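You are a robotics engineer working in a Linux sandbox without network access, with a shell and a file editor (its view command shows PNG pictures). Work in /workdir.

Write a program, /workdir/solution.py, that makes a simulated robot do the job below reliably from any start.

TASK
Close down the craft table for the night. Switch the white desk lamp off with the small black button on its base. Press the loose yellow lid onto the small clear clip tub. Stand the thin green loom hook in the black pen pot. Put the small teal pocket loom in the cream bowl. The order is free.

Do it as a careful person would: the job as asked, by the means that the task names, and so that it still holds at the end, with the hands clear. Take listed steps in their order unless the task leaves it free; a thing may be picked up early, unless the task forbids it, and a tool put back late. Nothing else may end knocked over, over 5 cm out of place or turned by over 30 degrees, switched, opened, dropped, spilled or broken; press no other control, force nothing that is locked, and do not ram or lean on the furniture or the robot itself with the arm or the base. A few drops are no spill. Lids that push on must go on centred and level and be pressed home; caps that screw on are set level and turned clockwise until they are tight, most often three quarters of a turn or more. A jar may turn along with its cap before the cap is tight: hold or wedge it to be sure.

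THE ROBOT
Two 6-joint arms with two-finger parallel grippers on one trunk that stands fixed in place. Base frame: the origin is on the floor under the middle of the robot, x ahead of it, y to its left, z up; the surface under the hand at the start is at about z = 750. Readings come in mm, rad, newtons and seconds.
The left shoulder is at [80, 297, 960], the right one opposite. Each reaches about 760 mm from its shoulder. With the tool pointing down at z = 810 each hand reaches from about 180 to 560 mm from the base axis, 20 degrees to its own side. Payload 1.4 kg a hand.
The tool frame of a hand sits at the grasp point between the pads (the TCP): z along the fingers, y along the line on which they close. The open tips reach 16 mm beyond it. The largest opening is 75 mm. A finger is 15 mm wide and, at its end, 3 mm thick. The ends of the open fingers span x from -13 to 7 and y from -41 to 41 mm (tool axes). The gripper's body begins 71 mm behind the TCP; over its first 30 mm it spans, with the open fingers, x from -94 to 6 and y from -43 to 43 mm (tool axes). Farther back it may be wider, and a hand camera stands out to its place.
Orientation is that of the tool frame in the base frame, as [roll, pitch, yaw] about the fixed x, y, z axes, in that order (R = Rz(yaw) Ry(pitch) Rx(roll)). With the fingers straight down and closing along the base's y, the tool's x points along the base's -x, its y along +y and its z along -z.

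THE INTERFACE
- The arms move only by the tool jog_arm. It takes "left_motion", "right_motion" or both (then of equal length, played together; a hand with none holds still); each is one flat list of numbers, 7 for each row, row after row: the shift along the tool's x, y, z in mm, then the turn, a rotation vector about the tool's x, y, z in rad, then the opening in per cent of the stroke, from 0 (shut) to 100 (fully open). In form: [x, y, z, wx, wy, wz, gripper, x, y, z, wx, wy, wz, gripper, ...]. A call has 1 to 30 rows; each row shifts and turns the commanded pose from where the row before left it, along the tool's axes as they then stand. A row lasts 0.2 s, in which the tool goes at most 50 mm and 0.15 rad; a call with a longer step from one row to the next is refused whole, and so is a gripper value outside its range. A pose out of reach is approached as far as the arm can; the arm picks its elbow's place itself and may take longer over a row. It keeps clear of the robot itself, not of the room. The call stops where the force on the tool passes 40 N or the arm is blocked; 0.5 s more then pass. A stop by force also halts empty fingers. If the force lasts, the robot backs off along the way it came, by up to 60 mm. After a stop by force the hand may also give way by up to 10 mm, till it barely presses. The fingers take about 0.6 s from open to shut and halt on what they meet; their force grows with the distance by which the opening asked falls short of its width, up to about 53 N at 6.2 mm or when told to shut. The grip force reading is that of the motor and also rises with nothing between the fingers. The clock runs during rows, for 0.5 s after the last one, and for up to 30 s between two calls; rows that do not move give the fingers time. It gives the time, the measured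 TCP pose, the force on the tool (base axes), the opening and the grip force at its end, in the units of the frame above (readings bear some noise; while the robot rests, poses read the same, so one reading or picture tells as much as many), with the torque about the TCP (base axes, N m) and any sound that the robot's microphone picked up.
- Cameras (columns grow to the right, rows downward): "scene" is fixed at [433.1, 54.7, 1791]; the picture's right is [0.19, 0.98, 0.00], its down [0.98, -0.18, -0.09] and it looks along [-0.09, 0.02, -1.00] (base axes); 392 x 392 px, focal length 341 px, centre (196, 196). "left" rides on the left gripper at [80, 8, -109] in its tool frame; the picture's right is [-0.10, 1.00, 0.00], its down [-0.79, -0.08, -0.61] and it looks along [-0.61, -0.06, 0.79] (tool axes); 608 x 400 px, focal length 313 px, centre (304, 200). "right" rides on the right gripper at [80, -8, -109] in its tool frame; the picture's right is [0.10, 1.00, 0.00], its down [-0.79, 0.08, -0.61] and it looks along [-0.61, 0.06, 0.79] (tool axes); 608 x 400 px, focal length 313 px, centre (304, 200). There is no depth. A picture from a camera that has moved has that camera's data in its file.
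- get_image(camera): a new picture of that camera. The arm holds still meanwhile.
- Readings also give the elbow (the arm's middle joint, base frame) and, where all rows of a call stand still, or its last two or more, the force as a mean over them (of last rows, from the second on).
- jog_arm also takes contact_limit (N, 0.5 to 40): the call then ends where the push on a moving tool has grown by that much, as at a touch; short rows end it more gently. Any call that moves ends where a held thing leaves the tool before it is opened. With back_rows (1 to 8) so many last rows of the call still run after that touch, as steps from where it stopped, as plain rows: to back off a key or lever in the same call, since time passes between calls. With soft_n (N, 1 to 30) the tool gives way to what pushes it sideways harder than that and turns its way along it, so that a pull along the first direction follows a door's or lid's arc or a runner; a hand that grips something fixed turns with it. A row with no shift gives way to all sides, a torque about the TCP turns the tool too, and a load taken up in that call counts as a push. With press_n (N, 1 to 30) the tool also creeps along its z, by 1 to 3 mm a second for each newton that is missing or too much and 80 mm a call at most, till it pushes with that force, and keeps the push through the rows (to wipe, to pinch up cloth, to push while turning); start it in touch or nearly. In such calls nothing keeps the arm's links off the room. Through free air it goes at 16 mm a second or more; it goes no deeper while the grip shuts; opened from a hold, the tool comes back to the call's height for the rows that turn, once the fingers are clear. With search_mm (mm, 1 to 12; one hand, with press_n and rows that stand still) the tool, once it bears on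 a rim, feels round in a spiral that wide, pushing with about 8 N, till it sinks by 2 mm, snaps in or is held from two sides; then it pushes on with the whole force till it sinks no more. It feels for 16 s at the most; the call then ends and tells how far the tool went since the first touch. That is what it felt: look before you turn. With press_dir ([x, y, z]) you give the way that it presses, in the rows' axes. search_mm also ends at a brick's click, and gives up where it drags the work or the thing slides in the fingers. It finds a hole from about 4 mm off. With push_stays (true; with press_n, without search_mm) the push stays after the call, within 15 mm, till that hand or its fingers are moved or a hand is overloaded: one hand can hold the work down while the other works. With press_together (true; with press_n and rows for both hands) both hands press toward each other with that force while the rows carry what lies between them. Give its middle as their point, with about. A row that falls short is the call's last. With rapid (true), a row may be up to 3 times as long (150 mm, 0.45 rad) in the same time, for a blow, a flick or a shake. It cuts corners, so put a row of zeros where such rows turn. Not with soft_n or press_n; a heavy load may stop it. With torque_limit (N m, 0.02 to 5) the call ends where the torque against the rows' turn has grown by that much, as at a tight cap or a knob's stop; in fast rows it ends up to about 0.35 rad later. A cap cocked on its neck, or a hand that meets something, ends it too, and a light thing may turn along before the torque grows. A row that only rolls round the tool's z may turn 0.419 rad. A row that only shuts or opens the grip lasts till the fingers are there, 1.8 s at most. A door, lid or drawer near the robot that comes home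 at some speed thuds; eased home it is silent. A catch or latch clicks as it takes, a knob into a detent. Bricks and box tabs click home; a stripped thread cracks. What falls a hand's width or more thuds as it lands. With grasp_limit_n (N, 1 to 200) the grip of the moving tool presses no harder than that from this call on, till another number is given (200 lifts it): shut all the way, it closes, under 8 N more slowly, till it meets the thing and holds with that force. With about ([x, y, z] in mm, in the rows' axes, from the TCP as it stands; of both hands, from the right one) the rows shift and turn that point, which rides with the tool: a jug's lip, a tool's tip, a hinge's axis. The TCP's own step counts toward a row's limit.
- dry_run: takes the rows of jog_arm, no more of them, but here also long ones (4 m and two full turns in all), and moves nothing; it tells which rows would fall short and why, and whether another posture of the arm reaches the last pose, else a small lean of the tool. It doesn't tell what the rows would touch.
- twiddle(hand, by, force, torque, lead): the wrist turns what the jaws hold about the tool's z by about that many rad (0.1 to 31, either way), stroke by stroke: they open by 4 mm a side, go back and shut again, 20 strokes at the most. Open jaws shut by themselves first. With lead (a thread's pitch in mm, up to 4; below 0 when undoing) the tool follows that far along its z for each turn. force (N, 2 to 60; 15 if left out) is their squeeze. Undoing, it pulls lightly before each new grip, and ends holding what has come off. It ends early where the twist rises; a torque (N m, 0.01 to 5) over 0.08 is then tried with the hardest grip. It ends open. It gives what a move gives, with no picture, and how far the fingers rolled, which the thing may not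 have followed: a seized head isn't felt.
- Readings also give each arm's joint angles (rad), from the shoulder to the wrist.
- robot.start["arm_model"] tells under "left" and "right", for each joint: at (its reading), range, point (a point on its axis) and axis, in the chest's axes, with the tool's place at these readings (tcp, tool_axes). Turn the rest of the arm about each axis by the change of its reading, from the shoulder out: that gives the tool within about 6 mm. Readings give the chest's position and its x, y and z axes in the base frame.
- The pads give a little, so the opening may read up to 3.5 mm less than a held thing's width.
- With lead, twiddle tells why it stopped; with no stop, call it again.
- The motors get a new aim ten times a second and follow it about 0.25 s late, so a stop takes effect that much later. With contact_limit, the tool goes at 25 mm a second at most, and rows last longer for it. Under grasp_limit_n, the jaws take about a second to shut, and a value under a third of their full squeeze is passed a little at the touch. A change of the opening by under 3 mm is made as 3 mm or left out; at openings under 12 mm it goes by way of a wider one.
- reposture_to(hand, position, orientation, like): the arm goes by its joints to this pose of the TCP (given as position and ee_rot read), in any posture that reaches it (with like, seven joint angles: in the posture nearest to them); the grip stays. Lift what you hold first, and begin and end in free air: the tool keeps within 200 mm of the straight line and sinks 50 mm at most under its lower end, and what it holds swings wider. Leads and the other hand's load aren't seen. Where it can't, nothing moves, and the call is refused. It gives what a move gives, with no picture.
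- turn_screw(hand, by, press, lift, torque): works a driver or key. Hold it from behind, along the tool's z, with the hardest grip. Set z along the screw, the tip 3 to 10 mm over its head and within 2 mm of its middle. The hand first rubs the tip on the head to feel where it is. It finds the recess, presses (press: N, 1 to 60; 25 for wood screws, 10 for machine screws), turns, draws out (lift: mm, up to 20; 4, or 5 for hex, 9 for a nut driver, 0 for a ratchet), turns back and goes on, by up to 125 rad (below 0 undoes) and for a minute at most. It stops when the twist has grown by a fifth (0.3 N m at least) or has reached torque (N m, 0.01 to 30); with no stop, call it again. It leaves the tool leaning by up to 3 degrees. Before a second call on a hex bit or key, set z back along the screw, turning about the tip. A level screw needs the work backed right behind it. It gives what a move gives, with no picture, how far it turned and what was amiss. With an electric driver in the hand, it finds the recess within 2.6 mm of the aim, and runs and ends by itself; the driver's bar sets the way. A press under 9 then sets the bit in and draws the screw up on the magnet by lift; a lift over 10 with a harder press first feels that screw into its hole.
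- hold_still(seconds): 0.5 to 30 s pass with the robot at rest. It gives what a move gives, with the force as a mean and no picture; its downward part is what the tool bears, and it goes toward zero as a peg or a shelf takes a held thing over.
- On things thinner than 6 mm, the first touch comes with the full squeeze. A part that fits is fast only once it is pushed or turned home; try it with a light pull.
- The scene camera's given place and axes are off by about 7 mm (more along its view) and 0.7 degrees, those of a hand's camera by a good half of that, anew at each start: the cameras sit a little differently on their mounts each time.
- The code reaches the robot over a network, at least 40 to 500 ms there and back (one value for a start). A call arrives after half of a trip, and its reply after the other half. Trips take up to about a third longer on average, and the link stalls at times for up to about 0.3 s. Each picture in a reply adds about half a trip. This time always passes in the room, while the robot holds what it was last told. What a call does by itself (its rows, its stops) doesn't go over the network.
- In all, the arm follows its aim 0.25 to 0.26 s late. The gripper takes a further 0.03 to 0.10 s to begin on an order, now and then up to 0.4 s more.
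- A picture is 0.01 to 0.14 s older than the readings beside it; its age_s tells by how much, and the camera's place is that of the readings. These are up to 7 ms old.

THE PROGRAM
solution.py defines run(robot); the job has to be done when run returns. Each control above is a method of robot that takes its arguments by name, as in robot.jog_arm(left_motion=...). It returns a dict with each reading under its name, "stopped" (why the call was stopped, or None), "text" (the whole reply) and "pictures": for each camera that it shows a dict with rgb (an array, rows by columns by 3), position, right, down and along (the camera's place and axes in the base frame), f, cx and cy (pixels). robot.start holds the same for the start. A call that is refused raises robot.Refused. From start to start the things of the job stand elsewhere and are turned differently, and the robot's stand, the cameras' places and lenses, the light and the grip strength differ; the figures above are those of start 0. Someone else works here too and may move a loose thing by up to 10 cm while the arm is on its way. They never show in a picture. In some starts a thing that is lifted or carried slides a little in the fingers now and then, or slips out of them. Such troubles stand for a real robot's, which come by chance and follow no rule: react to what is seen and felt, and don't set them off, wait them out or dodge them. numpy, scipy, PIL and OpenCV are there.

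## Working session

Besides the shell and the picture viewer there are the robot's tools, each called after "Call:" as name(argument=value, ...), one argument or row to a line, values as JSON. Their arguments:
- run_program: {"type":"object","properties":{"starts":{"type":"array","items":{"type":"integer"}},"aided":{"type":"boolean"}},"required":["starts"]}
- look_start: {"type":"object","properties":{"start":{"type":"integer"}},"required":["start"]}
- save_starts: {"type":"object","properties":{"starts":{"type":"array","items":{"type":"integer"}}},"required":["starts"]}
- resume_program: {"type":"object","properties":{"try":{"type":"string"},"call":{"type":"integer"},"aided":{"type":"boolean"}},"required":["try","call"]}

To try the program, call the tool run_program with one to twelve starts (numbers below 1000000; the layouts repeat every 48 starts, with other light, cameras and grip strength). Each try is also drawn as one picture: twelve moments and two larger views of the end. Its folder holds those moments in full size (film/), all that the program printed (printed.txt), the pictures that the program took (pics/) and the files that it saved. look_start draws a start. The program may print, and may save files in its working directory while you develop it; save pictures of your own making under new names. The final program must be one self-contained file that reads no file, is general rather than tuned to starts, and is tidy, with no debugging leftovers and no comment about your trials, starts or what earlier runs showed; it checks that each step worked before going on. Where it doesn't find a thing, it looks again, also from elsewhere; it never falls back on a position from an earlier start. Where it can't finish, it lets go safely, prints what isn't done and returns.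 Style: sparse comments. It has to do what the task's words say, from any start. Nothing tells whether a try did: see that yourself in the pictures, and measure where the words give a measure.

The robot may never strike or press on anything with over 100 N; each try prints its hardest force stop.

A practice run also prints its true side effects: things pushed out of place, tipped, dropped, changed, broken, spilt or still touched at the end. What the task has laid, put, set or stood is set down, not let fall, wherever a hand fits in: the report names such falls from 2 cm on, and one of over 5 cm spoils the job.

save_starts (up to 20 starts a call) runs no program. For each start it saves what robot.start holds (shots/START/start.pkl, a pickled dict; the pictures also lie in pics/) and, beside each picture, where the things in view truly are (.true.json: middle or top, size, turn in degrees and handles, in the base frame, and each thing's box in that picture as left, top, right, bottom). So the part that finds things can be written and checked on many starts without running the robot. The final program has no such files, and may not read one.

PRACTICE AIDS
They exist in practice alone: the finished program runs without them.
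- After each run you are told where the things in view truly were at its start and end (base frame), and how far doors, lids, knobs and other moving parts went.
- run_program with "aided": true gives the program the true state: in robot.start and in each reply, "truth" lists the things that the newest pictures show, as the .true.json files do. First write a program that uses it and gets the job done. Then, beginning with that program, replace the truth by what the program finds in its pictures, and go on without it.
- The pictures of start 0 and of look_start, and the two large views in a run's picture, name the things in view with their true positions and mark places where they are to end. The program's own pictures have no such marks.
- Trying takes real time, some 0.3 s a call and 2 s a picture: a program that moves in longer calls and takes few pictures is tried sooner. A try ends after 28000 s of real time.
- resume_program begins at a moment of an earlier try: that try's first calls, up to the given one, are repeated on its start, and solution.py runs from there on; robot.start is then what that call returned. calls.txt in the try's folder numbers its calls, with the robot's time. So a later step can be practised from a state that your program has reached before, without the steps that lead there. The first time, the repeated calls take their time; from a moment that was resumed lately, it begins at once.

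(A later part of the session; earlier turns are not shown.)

```bash
cd /workdir; cat src/e_plan.py
```

```text
# ---------------------------------------------------------------- planning

# A thing's pose and a hold are both (position, axes); the hold is the tool's pose in the thing's frame.
LID_SEAT, BOWL_FLOOR = 773.3, 765.0
YAWS = np.arange(0, 360, 15) * DEG
BODIES = {"lid": np.c_[circle(27, 5, 12), np.full(12, 6.0)],
          "loom": np.array([[x, y, 7, 7.0] for x in (-24, -8, 8, 24) for y in (-10, 10)]),
          "hook": np.array([[x, 0, HOOK_RADIUS, 4.0] for x in range(2, 127, 12)])}


def grid(*ranges):
    return np.array(list(itertools.product(*ranges))).T


class Hold:
    """One way to pinch a thing that lies on the table."""

    def __init__(self, kind, along, yaw, tilt, width, opening, cost=0.0, aside=0.0):
        self.kind, self.along, self.width, self.opening, self.aside = kind, along, width, opening, aside
        self.cost = cost + 0.15 * (tilt / 45) ** 2
        self.rot = aim(yaw * DEG, tilt * DEG)
        self.p = np.array([along, 0, 0]) - self.rot @ [tilt / 11, 0, 11.5]
        self.p[2] = 0.3 - (SHUT_TIP @ self.rot[2]).min()
        self.as_picked = self.p, self.rot

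    def tool(self, p, rot):
        return p + rot @ self.p, rot @ self.rot

    def slide(self, shift, twist):
        """Take it that the thing has moved by this, in its own axes, since it was picked up."""
        back = exp_rot(twist).T
        self.p, self.rot = back @ (self.as_picked[0] - shift), back @ self.as_picked[1]

    def load(self):
        """The thing's balls in the tool frame."""
        return placed(BODIES[self.kind], -self.p @ self.rot, self.rot.T)


def holds(kind):
    tilts = (-30, -16, 0, 10, 20, 28, 36, 42, 47)
    if kind == "lid":
        return [Hold(kind, 0, 0, tilt, 66, 75) for tilt in tilts]
    if kind == "loom":
        ways = (0, 0, 34, 56, 0), (-18, 0, 34, 56, 0.4), (0, 90, 62, 75, 0.6)
        return [Hold(kind, along, yaw, tilt, *rest) for along, yaw, *rest in ways for tilt in tilts]
    at_butt = [Hold(kind, 8, yaw, tilt, 6, 26) for yaw, tilt in ((180, -33), (180, -26), (0, 45))]
    plain = [Hold(kind, along, yaw, tilt, 6.5, 26, along / 200) for along, yaw, tilt in
             itertools.product((30, 56, 74), (0, 180), (-20, 0, 20, 36))]
    # Where there is no room on one side, the closing fingers draw the hook to the other.
    drawn = [Hold(kind, along, yaw, tilt, 6.5, 66, 1.5, aside) for along, yaw, tilt, aside in
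             itertools.product((20, 56, 80), (0, 180), (0, 25), (-22, 22))]
    return at_butt + plain + drawn


def lying(hold, pose):
    """Poses that a thing on the table may have once the fingers have shut on it, each with a cost."""
    spins = {"lid": YAWS, "hook": np.zeros(1), "loom": np.array([0, 180, 14, -14, 194, 166]) * DEG}[hold.kind]
    rot = turn(2, pose[2] + spins)
    return at_height(pose, TABLE) + hold.aside * rot[..., 1], rot, 3 * np.abs(np.sin(spins)) * (hold.kind == "loom")


def goals(kind, where):
    """Poses in which a thing may be let go at its place, each with a cost."""
    if kind == "lid":
        return np.tile(at_height(where["tub"], LID_SEAT), (len(YAWS), 1)), turn(2, YAWS), np.zeros(len(YAWS))
    if kind == "loom":
        yaw, short, fall, pitch = grid(YAWS, (0, 6, 12), (0, 8, 16, 24, 34), (0, 10 * DEG))
        rot = turn(2, yaw) @ turn(1, -pitch)
        p = at_height(where["bowl"], BOWL_FLOOR) - short[:, None] * rot[..., 0] + (fall + short / 2)[:, None] * UP
        return p, rot, short / 12 + (fall / 12) ** 2 + 5 * pitch
    yaw, fall, lean = grid(np.arange(0, 360, 10) * DEG, (3, 8, 13, 20, 32), np.array([0, 4, 7]) * DEG)
    rot = turn(2, yaw) @ turn(1, np.pi / 2 - lean)
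    centre, marker = where["pot"][:2], where["pot"][2:4]
    # The hook's lower part goes down the gap across from the marker.
    gap = at_height(centre + 7 * unit(centre - marker), POT_FLOOR + 35) + fall[:, None] * UP
    return gap - rot @ [HOOK_LENGTH - 35, 0, HOOK_RADIUS], rot, (fall / 14) ** 2 + 3 * lean


def pencil_balls(pose, bottom=866):
    return np.array([[*pose[:2] + (eraser - pose[:2]) * (z - 560) / 361, z, 5]
                     for eraser in (pose[4:6], pose[6:]) for z in np.arange(922, bottom, -7)])


def pen_balls(pose):
    """The marker, and the ring in which the pens lean."""
    ring = np.r_[circle(35, 890, 28), circle(33, 876, 20)] + at_height(pose, 0)
    return np.r_[[[*pose[2:4], z, 11] for z in (868, 881)], np.c_[ring, np.full(len(ring), 6.0)]]


def lamp_balls(pose):
    balls = np.array([[-120, 188, 1085, 100], [-99, 156, 1190, 70], [-40, 60, 1110, 55], [27, -36, 1020, 60],
                      [15, -20, 930, 45], [8, -10, 860, 35], [0, 0, 795, 27]], float)
    return placed(balls, at_height(middle("lamp", pose), 0), turn(2, pose[2]))


def chest_posts(pose):
    """The chest of drawers beyond the table's end, on the side of the lamp's shade, and what stands on it."""
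    posts = np.array([[x, 460, 0, 100, 865] for x in (-180, -100, -20, 60)] + [[-55, 560, 0, 100, 990]], float)
    return np.c_[middle("lamp", pose) + (posts[:, :3] @ turn(2, pose[2]).T)[:, :2], posts[:, 3:]]


class Planner:
    """Chooses arms and holds that are in reach and clear of the other things."""

    HOME = {"lid": "tub", "loom": "bowl", "hook": "pot"}

    def __init__(self, room, where):
        self.room, self.where, self.tried = room, where, []

    def rate(self, arm, p, rot, cost, way_in, without, opening, every=False):
        """Costs of tool poses that are reached over the given offsets; infinite where they won't do."""
        q = arm.joints(p + way_in, rot)
        near_limit = np.maximum(0, 0.3 - np.minimum(q - LOW, HIGH - q)).sum(axis=-1).max(axis=0)
        stretched = np.maximum(0, 0.9 - q[..., 2]).max(axis=0)
        cost = cost + 3 * near_limit + 2 * stretched + 0.05 * norm(q[0, :, 4:] - [np.pi / 2, 0]) ** 2
        usable = np.flatnonzero(in_range(q, 0.06).all(axis=0) & (stretched < 0.5))
        usable, result = usable[np.argsort(cost[usable])], np.full(len(p), np.inf)
        for first in range(0, len(usable), 24):
            group = usable[first:first + 24]
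            if not every and cost[group[0]] > result.min():
                break
            gap = self.room.clearance(arm, q[:, group], ("arm", "clutter", *without), opening, EMPTY).min(axis=0)
            result[group] = np.where(gap > 2, cost[group] + 5 / np.clip(gap, 2, 12) - 5 / 12, np.inf)
        return result

    def on_table(self, arm, hold, poses, every=False):
        p, rot = hold.tool(*poses[:2])
        way_in = np.array([0 * p, 25 * UP + 0 * p, 12 * UP - 55 * rot[..., 2]])
        return self.rate(arm, p, rot, poses[2] + hold.cost, way_in, [hold.kind], hold.opening, every)

    def at_home(self, arm, hold, like=None):
        """Cost and tool pose of the best way to bring a held thing to its place, if possible turned like this."""
        *poses, cost = goals(hold.kind, self.where)
        p, rot = hold.tool(*poses)
        if like is not None:
            cost = cost + 8 * norm(log_rot(rot @ like.T))
        way_in = np.array([0, 30, 145 if hold.kind == "hook" else 45])[:, None, None] * UP
        cost = self.rate(arm, p, rot, cost, way_in, [hold.kind, self.HOME[hold.kind]], min(hold.width + 10, STROKE))
        return cost.min(), p[cost.argmin()], rot[cost.argmin()]

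    def fetch(self, kind, spots):
        """Arm, hold and choice of its lying poses, and a pose on the table if the thing has to go there first."""
        ways = [(arm, hold) for arm in self.room.arms.values() for hold in holds(kind)]
        picks = [self.on_table(arm, hold, lying(hold, self.where[kind])) for arm, hold in ways]
        first = np.array([costs.min() + self.tried.count((kind, i)) for i, costs in enumerate(picks)])
        last = np.array([self.at_home(arm, hold)[0] for arm, hold in ways])
        best, cost, stop = (first + last).argmin(), (first + last).min(), None
        if cost > 3 and spots is not None and len(spots):
            p = np.repeat(spots, 12, axis=0)
            stops = p, turn(2, np.tile(YAWS[::2], len(spots))), norm(p[:, :2] - self.where[kind][:2]) / 800
            if kind == "hook":
                stops = p - HOOK_LENGTH / 2 * stops[1][..., 0], *stops[1:]
            useful = (first <= np.sort(first)[7]) & (first < np.inf) | (last <= np.sort(last)[7]) & (last < np.inf)
            between = np.array([self.on_table(arm, hold, stops, True) if use else np.full(len(p), np.inf)
                                for (arm, hold), use in zip(ways, useful)])
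            there, onward = first[:, None] + between, last[:, None] + between
            total = 0.5 * there.min(axis=0) + onward.min(axis=0) + 1
            if total.min() < cost:
                i = total.argmin()
                best, cost, stop = there[:, i].argmin(), total[i], (stops[0][i], stops[1][i])
        if cost == np.inf:
            raise Trouble(f"the {kind} cannot be brought to its place")
        self.tried.append((kind, best))
        return *ways[best], picks[best].argmin(), stop

    def poke(self, spot, without):
        """Arm, tool pose and touching point of the shut fingers for a push down on a spot."""
        found = []
        for arm in self.room.arms.values():
            yaw, tilt, roll = grid(range(-30, 31, 15), range(0, 76, 5), (0, -45, 45, -90, 90, -110, 110)) * DEG
            rot = aim(bearing(spot - shoulder(arm.hand)) + yaw, tilt, roll)
            lowest = np.exp(-rot[:, 2] @ SHUT_TIP.T)
            point = lowest @ SHUT_TIP / lowest.sum(axis=1, keepdims=True)
            p = spot - apply(rot, point)
            way_in = np.array([0 * p, 12 * UP - 55 * rot[..., 2]])
            cost = 0.5 * tilt ** 2 + np.abs(yaw) + 0.2 * np.abs(roll) + 0.3 * np.abs(np.sin(2 * roll))
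            cost = self.rate(arm, p, rot, cost, way_in, without, 0)
            found.append((cost.min(), arm, p[cost.argmin()], rot[cost.argmin()], point[cost.argmin()]))
        cost, *best = min(found, key=lambda entry: entry[0])
        if cost == np.inf:
            raise Trouble("the spot to press is out of reach")
        return best
```

```bash
cd /workdir; head -c 29000 src/f_job.py
```

```text
# ---------------------------------------------------------------- the job

# Poses for a sweep over the table: distance from the shoulder, swing, tilt, lean and roll in degrees.
SWEEP = [(200, -5, -6, 0, 0), (250, -8, 8, 12, 35), (330, -5, 32, 0, -20), (370, -35, 35, -12, 0),
         (330, -38, 12, 12, -35), (270, -42, -3, 0, 35), (290, -62, 3, -10, 0)]
# Height and distance for a close look; radius and top as an obstacle.
THINGS = {"pot": (860, 250, 41, 897), "lamp": (765, 300, 86, 772), "bowl": (780, 270, 53, 788),
          "tub": (775, 200, 33, 782), "lid": (755, 220, 34, 761), "loom": (755, 220, 36, 774),
          "hook": (753, 310, 5, 757)}
SQUEEZE = {"lid": 22, "loom": 28, "hook": 200}


class Lookout:
    """Takes the pictures and keeps track of where the things are."""

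    def __init__(self, robot):
        self.robot, self.survey = robot, Survey(robot.start)
        self.arms = {hand: Arm(robot, hand, self.survey.models[hand]) for hand in HANDS}
        self.room, self.where, self.hints = Room(self.arms), {}, {}
        self.overview, self.lit = [], None

    def stance(self, arm, radius, swing, tilt=0, lean=0, roll=0):
        swing, lean, roll = SIDE[arm.hand] * DEG * np.array([swing, lean, roll])
        p = at_height(shoulder(arm.hand) + radius * heading(swing), 985)
        return arm.joints(p, aim(swing, tilt * DEG) @ turn(0, lean) @ turn(2, roll))

    def park(self, arm):
        goal = self.stance(arm, 200, 18)
        if norm(goal - arm.q) > 0.15:
            self.room.travel(arm, goal)

    def go(self, arm, q):
        other = self.arms[OTHER[arm.hand]]
        if not len(other.load):
            self.park(other)
        self.room.travel(arm, q)

    def picture(self, arm, reply=None):
        reply = reply or self.robot.get_image(camera=arm.hand)
        view, other = View(reply["pictures"][arm.hand], arm.hand, arm.q, arm.sense), self.arms[OTHER[arm.hand]]
        view.place, view.axes = arm.model.camera(arm.q + arm.slack, arm.sense)
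        for part in arm.outline():
            view.hide(part, 4)
        if len(other.load):
            return view
        view.hide_balls(other.balls(other.q))
        self.survey.add(view)
        arm.slack = view.slack
        return view

    def sweep(self, offset=0):
        views = []
        for arm in self.arms.values():
            if len(self.arms[OTHER[arm.hand]].load):
                continue
            for radius, swing, *rest in SWEEP:
                q = self.stance(arm, radius, swing + offset, *rest)
                if self.room.clearance(arm, q[None], ["arm"])[0] > 10:
                    self.go(arm, q)
                    views.append(self.picture(arm))
        return views

    def survey_scene(self):
        for arm in self.arms.values():
            self.park(arm)
        return View(self.robot.get_image(camera="scene")["pictures"]["scene"])

    def begin(self):
        views = [self.picture(arm, self.robot.start) for arm in self.arms.values()] + self.sweep()
        for hand in HANDS:
            self.survey.find_fingers(hand)
        self.survey.retie()
        self.overview, self.lit = views, self.survey_scene()
        for kind in THINGS:
            self.hints[kind] = hints(self.masked(views, kind), kind)
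            for near in self.hints[kind][:1]:
                pose = measure(self.masked(views, kind), kind, near)
                self.note(kind, np.r_[near, 0] if pose is None and kind in ("tub", "bowl", "lid", "loom") else pose)

    def masked(self, views, kind):
        """Copies of the pictures in which the pot's pens and a held thing don't count."""
        views = [copy.copy(view) for view in views]
        for view in views:
            view.free = view.free.copy()
            arm = self.arms[view.hand]
            if kind in HUES and "pot" in self.where:
                pot = np.r_[circle(42, TABLE, 12), circle(50, PENCIL_TOP + 3, 12)] + at_height(self.where["pot"], 0)
                if ((pot - view.place) @ view.axes[:, 2]).min() > 10:
                    view.hide(pot, 2)
            if len(arm.load):
                view.hide_balls(placed(arm.load, *arm.model.tool(view.q + view.slack, view.sense)))
        return views

    def note(self, kind, pose):
        if pose is None:
            return
        room, (_, _, radius, top) = self.room, THINGS[kind]
        self.where[kind], self.hints[kind] = pose, [middle(kind, pose), *self.hints.get(kind, [])[1:]]
        spots = [middle(kind, pose)]
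        if kind == "hook":
            spots = pose[:2] + np.arange(0, HOOK_LENGTH + 1, 16)[:, None] * heading(pose[2])[:2]
        room.posts[kind] = np.array([[*spot, radius, top] for spot in spots])
        room.boxes.pop("any " + kind, None)
        if kind == "pot":
            room.parts[kind], room.balls["pencils"] = pen_balls(pose), pencil_balls(pose)
            room.posts["pot wall"] = np.array([[*pose[:2], 42, 850]])
        elif kind == "bowl":
            room.parts[kind] = np.c_[np.r_[circle(50, 783, 40), circle(44, 772, 30)] + at_height(pose, 0), np.full(70, 4.0)]
        elif kind == "lamp":
            room.balls["shade"], room.posts["chest"] = lamp_balls(pose), chest_posts(pose)

    def look(self, kind, near, apart=(), further=1.0):
        """A picture of a place, by the arm that holds something or else by the one that sees it best."""
        def dislike(rays):
            slope = np.arccos(-rays[:, 2]) - 0.3 * bool(apart)
            return slope ** 2 + sum(3 * np.maximum(0, 0.55 - norm(rays - unit(target - view.place))) for view in apart)

        target = at_height(near, THINGS[kind][0])
        own = ["arm", kind, *["pot wall", "pencils"] * (kind == "pot")]
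        arms = [arm for arm in self.arms.values() if len(arm.load)] or self.arms.values()
        options = [(*self.room.vantage(arm, target, further * THINGS[kind][1], own, dislike), arm) for arm in arms]
        _, q, arm = min(options, key=lambda option: option[0] + norm(target - shoulder(option[2].hand)) / 1000)
        if q is None:
            return []
        arm.grip = arm.grip if len(arm.load) else 100.0
        self.go(arm, q)
        return [self.picture(arm)]

    def inspect(self, kind, near):
        views = self.look(kind, near) if kind == "pot" else []
        for _ in range(2):
            views += self.look(kind, near, views)
            pose = measure(self.masked(views, kind), kind, near) if views else None
            if pose is not None:
                self.hints[kind] = []
                self.note(kind, pose)
                return True
        return False

    def find(self, kind):
        """Fix a thing's place from close by. Where it is not there, search around it and then the whole table."""
        last = self.hints[kind][:1]
        for search in range(4):
            if search == 1 and last:
                if kind == "pot":
                    self.room.posts[kind] = np.array([[*last[0], 150, PENCIL_TOP]])
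                views = [view for angle in YAWS[::6] for view in self.look(kind, last[0] + 60 * heading(angle)[:2], (), 1.3)]
                self.hints[kind] = hints(self.masked(views, kind), kind, around(last[0], 200)) if views else []
            elif search:
                self.hints[kind] = hints(self.masked(self.sweep(24 - 10 * search), kind), kind)
            if any(self.inspect(kind, near) for near in self.hints[kind][:3]):
                return
        raise Trouble(f"the {kind} was not found")

    def free_spots(self, kind):
        """Middles of bare parts of the table with room for a thing, the nearest first."""
        box = np.array([170, -420, 640, 480])
        bare = sum(view.grain(box)[1].astype(int) for view in self.overview) > 0
        bare = cv2.morphologyEx(bare.astype(np.uint8), cv2.MORPH_CLOSE, np.ones((15, 15), np.uint8))
        for name, posts in self.room.posts.items():
            for x, y, radius, _ in posts:
                cv2.circle(bare, (int(x - box[0]), int(y - box[1])), int(radius) + 10, 0, -1) if name != kind else None
        room = cv2.distanceTransform(np.pad(bare, 1), cv2.DIST_L2, 3)[1:-1:35, 1:-1:35]
        spots = np.argwhere(room > (72 if kind == "hook" else 52))[:, ::-1] * 35 + box[:2]
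        spots = spots[np.argsort(norm(spots - [380, 0]) + norm(spots - self.where[kind][:2]) / 2)][:24]
        return np.c_[spots, np.full(len(spots), TABLE)]


class Job(Lookout):
    """The four steps, and the checks of their results."""

    def __init__(self, robot):
        super().__init__(robot)
        self.planner = Planner(self.room, self.where)
        self.held, self.snapped = None, False

    def reach(self, arm, p, rot):
        q = arm.joints(p, rot)
        if not in_range(q):
            raise Trouble("a pose is out of reach")
        self.go(arm, q)

    def rise(self, arm, height):
        """Lift the tool, drawing it in where it cannot go straight up."""
        p, rot = arm.pose()
        ways = [p + height * UP + back * unit(at_height(shoulder(arm.hand) - p, 0)) for back in (0, 15, 40)]
        arm.shift(next((way for way in ways if in_range(arm.joints(way, rot), 0.02)), p), rot, 14)

    def check_grip(self, arm, hold):
        if not max(hold.width - 4.5, 2) < arm.opening < hold.width + 4:
            raise Trouble(f"the {hold.kind} is not in the fingers as it should be")

    def pick(self, arm, hold, choice):
        kind, before = hold.kind, self.where[hold.kind]
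        p, rot = hold.tool(*(part[choice] for part in lying(hold, before)[:2]))
        arm.grip = 100 * hold.opening / STROKE
        self.reach(arm, p + 12 * UP - 55 * rot[:, 2], rot)
        pose = measure(self.masked([self.picture(arm)], kind), kind, before, before)
        if pose is None:
            raise Trouble(f"the {kind} is not where it was")
        twist = {"lid": 0, "loom": wrap(2 * (pose[2] - before[2])) / 2, "hook": wrap(pose[2] - before[2])}[kind]
        self.note(kind, pose)
        if norm(pose[:2] - before[:2]) > 12 or abs(twist) > 8 * DEG:
            raise Trouble(f"the {kind} has been moved")
        origin = [part[choice] for part in lying(hold, np.r_[pose[:2], before[2] + twist])[:2]]
        p, rot = hold.tool(*origin)
        arm.shift(p + 15 * UP, rot)
        arm.settle(p + 15 * UP, rot, 1.5)
        arm.shift(p + 3 * UP, rot, 6)
        if arm.lower(p, rot) > 3:
            raise Trouble(f"the fingers did not get down beside the {kind}")
        arm.set_grip(0, grasp_limit_n=SQUEEZE[kind])
        self.check_grip(arm, hold)
        self.held, arm.load = (arm, hold, *origin), hold.load()
        del self.room.posts[kind]
        self.rise(arm, 42)
        self.check_grip(arm, hold)

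    def let_go(self, arm, hold):
        arm.set_grip(hold.width + 12)
        self.held, arm.load = None, EMPTY
        self.rise(arm, 55)

    def set_down(self, arm, hold, p, axes):
        """Lay a held thing on the table."""
        pose = np.r_[p[:2], bearing(axes[:, 0])]
        hold.slide(np.zeros(3), np.zeros(3))
        p, rot = hold.tool(p, axes)
        self.reach(arm, p + 42 * UP, rot)
        arm.shift(p + 12 * UP, rot, 10)
        arm.lower(p, rot)
        self.let_go(arm, hold)
        self.note(hold.kind, pose)

    def fetch(self, kind):
        """Pick a thing up so that it can be put in its place, moving it on the table first if need be."""
        for moves in range(3):
            self.find(kind)
            arm, hold, choice, stop = self.planner.fetch(kind, self.free_spots(kind) if moves < 2 else None)
            self.pick(arm, hold, choice)
            if stop is None:
                break
            self.set_down(arm, hold, *stop)
        return arm, hold

    def see_hold(self, arm, hold, view):
        """Correct the hold where the lid or the loom has slid between the fingers; tell by how much."""
        def shape(x):
            return arm.point((SHAPES[hold.kind] @ exp_rot(x[3:]).T + x[:3] - p) @ rot)

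        self.check_grip(arm, hold)
        (p, rot), before = hold.as_picked, hold.p
        closing = np.abs(rot[:, 1])
        for patch in coloured(view, hold.kind):
            fit = fit_outline(view, patch, shape, np.zeros(6), np.r_[8 - 7 * closing, 0.01 + 0.15 * closing])
            if fit:
                slid = norm(fit[0][:3]) > 2.5 or norm(fit[0][3:]) > 2 * DEG
                hold.slide(slid * fit[0][:3], slid * fit[0][3:])
                arm.load, self.fit = hold.load(), fit[0]
                return norm(hold.p - before)
        raise Trouble(f"the {hold.kind} sits badly in the fingers")

    def home_pose(self, arm, hold, like=None):
        cost, p, rot = self.planner.at_home(arm, hold, like)
        if cost == np.inf:
            raise Trouble(f"the {hold.kind} cannot be brought to its place as it is held")
        return p, rot

    def bring(self, arm, hold):
        """Carry the lid or the loom to where one picture shows both it and its place; give the tool's goal."""
        home = Planner.HOME[hold.kind]
        for _ in range(3):
            p, rot = self.home_pose(arm, hold)
            spots = p - np.array([[50, 0, 36], [42, 0, 75], [28, 0, 110], [0, 0, 100]])[int(home == "bowl"):] @ rot.T
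            spots[:, 2] = np.maximum(spots[:, 2], p[2] + 36)
            clear = self.room.clearance(arm, arm.joints(spots, rot), ["arm"]) > 10
            self.reach(arm, spots[clear][0] if clear.any() else p + 45 * UP, rot)
            view, before = self.picture(arm), self.where[home]
            self.see_hold(arm, hold, view)
            pose = measure(self.masked([view], home), home, before)
            self.note(home, pose)
            if pose is None:
                self.find(home)
            elif norm(pose[:2] - before[:2]) < 10:
                return self.home_pose(arm, hold, rot)
        raise Trouble(f"the {home} cannot be made out")

    def close_tub(self):
        self.find("tub")
        arm, hold = self.fetch("lid")
        for _ in range(3):
            p, rot = self.bring(arm, hold)
            arm.shift(p + 22 * UP, rot, 12)
            if self.see_hold(arm, hold, self.picture(arm)) > 1:
                p, rot = self.home_pose(arm, hold, rot)
            arm.shift(p + 11 * UP, rot, 5)
            arm.settle(p + 11 * UP, rot, 0.8)
            height = arm.lower(p - 4 * UP, rot) - 4
            self.check_grip(arm, hold)
            forces = (5, 10, 16, 22, 27) if -3 < height < 9 else ()
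            if arm.press(-hold.p @ hold.rot, forces, "snap", LID_SEAT - 12):
                self.snapped = True
                return self.let_go(arm, hold)
            self.rise(arm, 30)
        raise Trouble("the lid did not snap on")

    def tub_is_closed(self):
        if not self.snapped:
            return False
        views = self.look("tub", self.where["tub"])
        pose = consensus([seen for view in views for seen in spot_flat(view, "lid", LID_SEAT)], np.pi)
        self.snapped = pose is not None
        self.note("tub", pose)
        return self.snapped

    def stow_loom(self):
        self.find("bowl")
        arm, hold = self.fetch("loom")
        p, rot = self.bring(arm, hold)
        arm.shift(p + 40 * UP, rot)
        arm.shift(p + 10 * UP, rot, 8)
        if arm.lower(p - 2 * UP, rot) > 14:
            raise Trouble("the loom did not get down into the bowl")
        self.let_go(arm, hold)

    def loom_is_stowed(self):
        views = self.look("bowl", self.where["bowl"])
        bowl = measure(views, "bowl", self.where["bowl"]) if views else None
        for patch in coloured(views[0], "loom") if bowl is not None else []:
            spots = views[0].on_plane(np.argwhere(patch)[:, ::-1], BOWL_FLOOR + 8)
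            if len(spots) > 300 and np.percentile(norm(spots[:, :2] - bowl[:2]), 98) < 52:
                return True
        return False

    def check_hook(self, arm, hold):
        """Let the other hand's camera see how the hook hangs; tell whether the pot is still below it."""
        other, (p, rot) = self.arms[OTHER[arm.hand]], arm.pose()
        _, q = self.room.vantage(other, at_height(self.where["pot"], 960), 380, ["pot", "pencils", "arm"],
                                 lambda rays: 3 * (1 - np.abs(rays @ rot[:, 1])))
        if q is None:
            return True
        other.grip = 100.0
        self.room.travel(other, q)
        view = self.picture(other)
        self.park(other)
        axes = rot @ hold.as_picked[1].T
        pinch = np.array([hold.along, 0, HOOK_RADIUS])
        at = p + axes @ (pinch - hold.as_picked[0])
        for ends, _ in rods(view, p, rot[:, 1]):
            way = unit(ends[norm(ends - at).argmax()] - ends[norm(ends - at).argmin()]) @ axes
            if norm(ends - at).min() < 30 and abs(way[1]) < 0.2:
                twist = np.array([0, -np.arctan2(way[2], way[0]), 0])
                self.fit = np.degrees(twist), norm(ends - at)
                twist *= norm(twist) > 2.5 * DEG
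                hold.slide(pinch - exp_rot(twist) @ pinch, twist)
                arm.load = hold.load()
        marks = np.c_[self.where["pot"][2:].reshape(3, 2), [MARKER_TOP - 3, PENCIL_TOP - 4, PENCIL_TOP - 4]]
        red = sample(cv2.dilate(reddish(view), np.ones((9, 9), np.uint8)), view.project(marks)) > 0.6
        return (red | ~view.sees(marks)).sum() >= 2

    def stand_hook(self):
        self.find("pot")
        arm, hold = self.fetch("hook")
        for _ in range(3):
            p, rot = self.home_pose(arm, hold)
            self.reach(arm, p + 180 * UP if in_range(arm.joints(p + 180 * UP, rot)) else p + 145 * UP, rot)
            self.check_grip(arm, hold)
            if self.check_hook(arm, hold):
                break
            self.find("pot")
        p, rot = self.home_pose(arm, hold, rot)
        arm.shift(p + 145 * UP, rot)
        arm.settle(p + 145 * UP, rot, 1.8)
        self.check_grip(arm, hold)
        arm.shift(p + 12 * UP, rot, 10)
        if arm.lower(p, rot) > 25:
            raise Trouble("the hook did not get down into the pot")
        self.let_go(arm, hold)

    def hook_is_in_pot(self):
        pot, views = self.where["pot"], []
        for _ in range(3):
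            views += self.look("pot", pot, views)
            for view in self.masked(views[-1:], "pot"):
                view.hide_balls(pencil_balls(pot, POT_FLOOR) + [0, 0, 0, 1])
                inside = np.r_[circle(36, 845, 16), circle(52, 885, 16)] + at_height(pot, 0)
                pixels = np.argwhere(hued(view, "hook") > 110)[:, ::-1]
                self.fit = (beyond(pixels, view.project(inside)) < 0).sum() if len(pixels) else 0
                if self.fit > 25:
                    return True
        return False

    def switch_off(self):
        self.find("lamp")
        arm, p, rot, point = self.planner.poke(at_height(self.where["lamp"], BUTTON_TOP), ["lamp"])
        arm.grip = 0.0
        hover = p + 12 * UP - 55 * rot[:, 2]
        self.reach(arm, hover, rot)
        button = measure_button(self.picture(arm), self.where["lamp"])
        if button is None:
            raise Trouble("the lamp's button cannot be made out")
        p = at_height(button, BUTTON_TOP) - rot @ point
        arm.shift(p + 12 * UP, rot, 12)
        arm.settle(p + 10 * UP, rot, 1.5)
        arm.lower(p + 1.5 * UP, rot)
        arm.press(point, 0.3 * 1.3 ** np.arange(14), "click", BUTTON_TOP - 5)
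        # A fingertip that has sunk into the button comes free along its own length.
        arm.shift(arm.pose()[0] + 8 * UP - 20 * rot[:, 2], rot, 6)
        arm.shift(hover, rot)

    def lamp_is_off(self):
        """Whether the pool of light on the table has gone since the start."""
        view, pose = self.survey_scene(), self.where.get("lamp")
        if pose is None:
            return False
        ratio = (blur(view.rgb.mean(axis=2), 2) + 5) / (blur(self.lit.rgb.mean(axis=2), 2) + 5)
        pool = np.concatenate([circle(radius, TABLE) for radius in (40, 80, 120, 160)]) + [-180, 100, 0]
        pool = at_height(middle("lamp", pose), 0) + pool @ turn(2, pose[2]).T
        seen = sample(ratio, view.project(pool))[view.sees(pool)]
        self.fit = np.percentile(seen, [10, 25, 50, 75]), np.percentile(ratio, [5, 25, 50, 75]), len(seen)
        return len(seen) > 0 and np.percentile(seen, 25) < 0.85 * np.percentile(ratio, 75)

    def recover(self):
        """Free the hands after a step went wrong; what is still held goes back to where it lay."""
        if self.held:
            arm, hold, *origin = self.held
            self.rise(arm, 150 if hold.kind == "hook" and 860 < arm.pose()[0][2] < 1020 else 40)
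            if arm.opening > 2:
                self.set_down(arm, hold, *origin)
            self.hints[hold.kind] = [arm.pose()[0][:2], *self.hints[hold.kind]]
            self.held, arm.load = None, EMPTY
        for arm in self.arms.values():
            if arm.pose()[0][2] < 810:
                arm.set_grip(arm.opening + 10)
                self.rise(arm, 55)

    def attempt(self, step, check):
        try:
            try:
                step()
            except Trouble as trouble:
                print(f"Once more, since {trouble}.")
                self.recover()
            return check()
        except Trouble as trouble:
            print(f"Once more, since {trouble}.")
            return False


def run(robot):
    job = Job(robot)
    steps = {"the lamp is not off": (job.switch_off, job.lamp_is_off),
             "the lid is not on the tub": (job.close_tub, job.tub_is_closed),
             "the loom is not in the bowl": (job.stow_loom, job.loom_is_stowed),
             "the hook is not in the pot": (job.stand_hook, job.hook_is_in_pot)}
    job.begin()
    for _ in range(2):
        for name, (step, check) in list(steps.items()):
            if any(job.attempt(step, check) for _ in range(3)):
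                del steps[name]
    for arm in job.arms.values():
        job.park(arm)
    print("Not done: " + "; ".join(steps) if steps else "All done.")
```

```bash
cd /workdir; cat dev/wrap.py; cat dev/sum.sh; cat dev/ed.py; ls runs | tail -30; sh dev/sum.sh 015 200 | head -150
```

```text
# ---- development wrapper
import pickle, time, traceback, functools
np.set_printoptions(precision=1, suppress=True, linewidth=220)
LOGF = open("log.txt", "w"); DEPTH = [0]; JOB = []; EXTRA = []; MOVES = []; NCALL = [0]
def log(*a): print(" " * DEPTH[0] + " ".join(str(x) for x in a), file=LOGF, flush=True)
def brief(x):
    if isinstance(x, Arm): return x.hand
    if isinstance(x, Hold): return "Hold(%s %s tilt %.0f)" % (x.kind, x.p, np.degrees(np.arccos(-x.rot[2, 2])))
    if isinstance(x, View): return "view"
    if isinstance(x, np.ndarray):
        if x.shape == (3, 3): return "R(z=%s)" % np.array2string(x[:, 2], precision=2)
        return np.array2string(x, precision=2) if x.size <= 8 else "arr%s" % (x.shape,)
    if isinstance(x, (list, tuple)): return "[" + ", ".join(brief(y) for y in x[:5]) + "]"
    if isinstance(x, float): return "%.2f" % x
    return "fn" if callable(x) else str(x)
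def traced(f):
    @functools.wraps(f)
    def g(*a, **k):
        log("%s(%s) #%d" % (f.__name__, ", ".join(brief(x) for x in a if not isinstance(x, (Lookout, Planner))), NCALL[0])); DEPTH[0] += 1; t = time.time()
        try: r = f(*a, **k)
        except Trouble as e: log("TROUBLE", e); raise
        finally: DEPTH[0] -= 1
        if a and "fit" in getattr(a[0], "__dict__", {}): log(" FIT", brief(a[0].__dict__.pop("fit")))
        if r is not None: log(" =>", brief(r), "%.1fs" % (time.time() - t))
        return r
    return g
for cls in Lookout, Job:
    for n, f in list(vars(cls).items()):
        if callable(f) and not n.startswith("_") and n not in ("stance", "park", "go", "picture", "masked", "check_grip", "reach", "rise", "note", "free_spots", "attempt", "glow", "home_pose"): setattr(cls, n, traced(f))
for n in "lower", "press", "settle", "set_grip": setattr(Arm, n, traced(getattr(Arm, n)))
for n in "fetch", "poke": setattr(Planner, n, traced(getattr(Planner, n)))
measure = traced(measure); measure_button = traced(measure_button); hints = traced(hints)
_picture = Lookout.picture
def picture(self, arm, reply=None):
    v = _picture(self, arm, reply); v.tool = arm.pose(); v.load = arm.load; v.opening = arm.opening; v.call = NCALL[0]; EXTRA.append(v)
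    tr = getattr(self.robot, "last", {}).get("truth")
    if tr: v.truth = tr
    log("pic", len(EXTRA) - 1, arm.hand, "ties", v.ties, "slack", np.degrees(v.slack) * 10); return v
Lookout.picture = picture
_send = Arm.send
def send(self, orders, **o):
    q0 = self.q; ok = _send(self, orders, **o); r = self.reply
    MOVES.append((self.hand, q0, self.q, self.order, inverse(self.hand, *CMD[self.hand]), self.drag, len(orders), len(self.load), self.pose()[0][2]))
    extra = [l for l in r["text"].split("\n") if l and not l.startswith(("left_", "right_", "time_s", "chest")) and "joints allow" not in l and "stops so far" not in l]
    log("mv#%d %s t%.0f" % (NCALL[0], self.hand[0], r["time_s"]), self.pose()[0], "F", self.force, "o%.1f g%.0f" % (self.opening, r[self.hand + "_grip_force"]), "lag", np.round(np.nan_to_num(1e3 * (inverse(self.hand, *CMD[self.hand]) - self.q))).astype(int), *([">>", r["stopped"], extra] if extra or r["stopped"] else []))
    return ok
Arm.send = send
_init = Job.__init__
def init(self, robot): _init(self, robot); JOB.append(self)
Job.__init__ = init
CMD = {}
def posed(r, h): return np.array(r[h + "_position"]), Rotation.from_euler("xyz", r[h + "_ee_rot"]).as_matrix()
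class Counted:
    def __init__(self, robot): CMD.update({h: posed(robot.start, h) for h in HANDS}); self.robot, self.start = robot, robot.start; self.Refused = robot.Refused
    last = {}
    def __getattr__(self, n):
        f = getattr(self.robot, n)
        def g(*a, **k):
            NCALL[0] += 1; r = self.last = f(*a, **k)
            for h in HANDS:
                if h + "_motion" in k:
                    p, R = CMD[h]
                    for row in np.reshape(k[h + "_motion"], (-1, 7)): p, R = p + R @ row[:3], R @ exp_rot(row[3:6])
                    CMD[h] = (p, R) if not (r["stopped"] or "out of reach" in r["text"]) else posed(r, h)
            return r
        return g
_run = run
def run(robot):
    try: _run(Counted(robot))
    except Exception: log(traceback.format_exc()); print(traceback.format_exc()[-700:])
    finally:
        j = JOB[0]
        pickle.dump(dict(moves=MOVES, start=robot.start, ties=j.survey.ties, views=[v.__dict__ for v in EXTRA], where=j.where, models={h: m.__dict__ for h, m in j.survey.models.items()}), open("log.pkl", "wb"))
#!/bin/sh
# short digest of the logs of a run number
for d in /workdir/runs/$1*; do echo "== $d"; grep -E "TROUBLE|FIT|>>|Error|^ *set_down|^ *sweep|^(close|stow|stand|switch|recover)" $d/log.txt | sed -E 's/^ +//; s/mv#([0-9]+).*>>/#\1/; s/\(.*//; s/ +/ /g' | uniq | tr '\n' ';' | cut -c1-${2:-900}; echo; done
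def sub(f, a, b, n=1):
    f='/workdir/'+f if not f.startswith('/') else f
    s=open(f).read(); assert s.count(a)>=1, (f,a); assert n!=1 or s.count(a)==1,(f,a,s.count(a)); open(f,'w').write(s.replace(a,b))
def cut(f, a, b, new):
    f='/workdir/'+f
    s=open(f).read(); i=s.index(a); j=s.index(b,i+1) if b else len(s); open(f,'w').write(s[:i]+new+s[j:])
008_start24
008_start33
008_start4
008_start7
008_start9
009_start0
010_start1
010_start2
010_start3
010_start4
010_start7
010_start9
011_start1
011_start4
012_start3
013_start1
013_start10
013_start3
013_start4
013_start5
013_start6
013_start8
013_start9
014_start8
015_start11
015_start12
015_start17
015_start18
015_start19
015_start7
== /workdir/runs/015_start11
sweep;switch_off;#53 None ['heard: click'];FIT [[0.45 0.47 0.52 0.62], [0.49 0.88 0.97 1. ], 192];close_tub;FIT [-0.02 -0.05 0.45 0.01 -0.01 -0. ];FIT [ 0.11 -0.08 0.43 0.01 -0.01 -0. ];#98 None ['hea

== /workdir/runs/015_start12
sweep;switch_off;FIT [[1. 1. 1. 1.], [0.99 1. 1. 1. ], 192];switch_off;FIT [[1. 1. 1. 1.], [0.99 1. 1. 1. ], 192];switch_off;#97 None ['heard: click'];FIT [[0.44 0.46 0.51 0.59], [0.5 0.85 0.96 0.99],

== /workdir/runs/015_start17
sweep;switch_off;#54 None ['heard: click'];FIT [[0.51 0.52 0.55 0.62], [0.56 0.94 1. 1.01], 192];close_tub;FIT [ 0.92 -0.26 -0.85 0.01 0.02 0. ];FIT [ 0.51 -0.1 -0.56 0.01 0.03 -0. ];#90 None ['heard:

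== /workdir/runs/015_start18
sweep;switch_off;#51 None ['heard: click'];FIT [[0.45 0.47 0.5 0.54], [0.51 0.85 0.96 0.99], 192];close_tub;FIT [ 0.79 0.09 -2.56 -0.03 -0.01 -0. ];FIT [ 0.44 0.19 -1.31 -0.02 0.04 0. ];#95 None ['hea

== /workdir/runs/015_start19
sweep;switch_off;#49 None ['heard: click'];FIT [[0.51 0.53 0.58 0.67], [0.52 0.85 0.96 0.99], 192];close_tub;FIT [-2.2 0.04 -3.8 0.02 0.02 -0. ];FIT [-2.49 0.2 -3.76 0.02 0.02 -0. ];#92 None ['heard: 

== /workdir/runs/015_start7
sweep;switch_off;#49 None ['heard: click'];FIT [[0.5 0.51 0.52 0.6 ], [0.56 0.91 0.97 1. ], 192];close_tub;FIT [ 4.89 0.21 -0.77 0. -0. -0. ];FIT [ 6.55 0.47 -1.11 0. -0.01 -0. ];#95 stopped in row 2 
```

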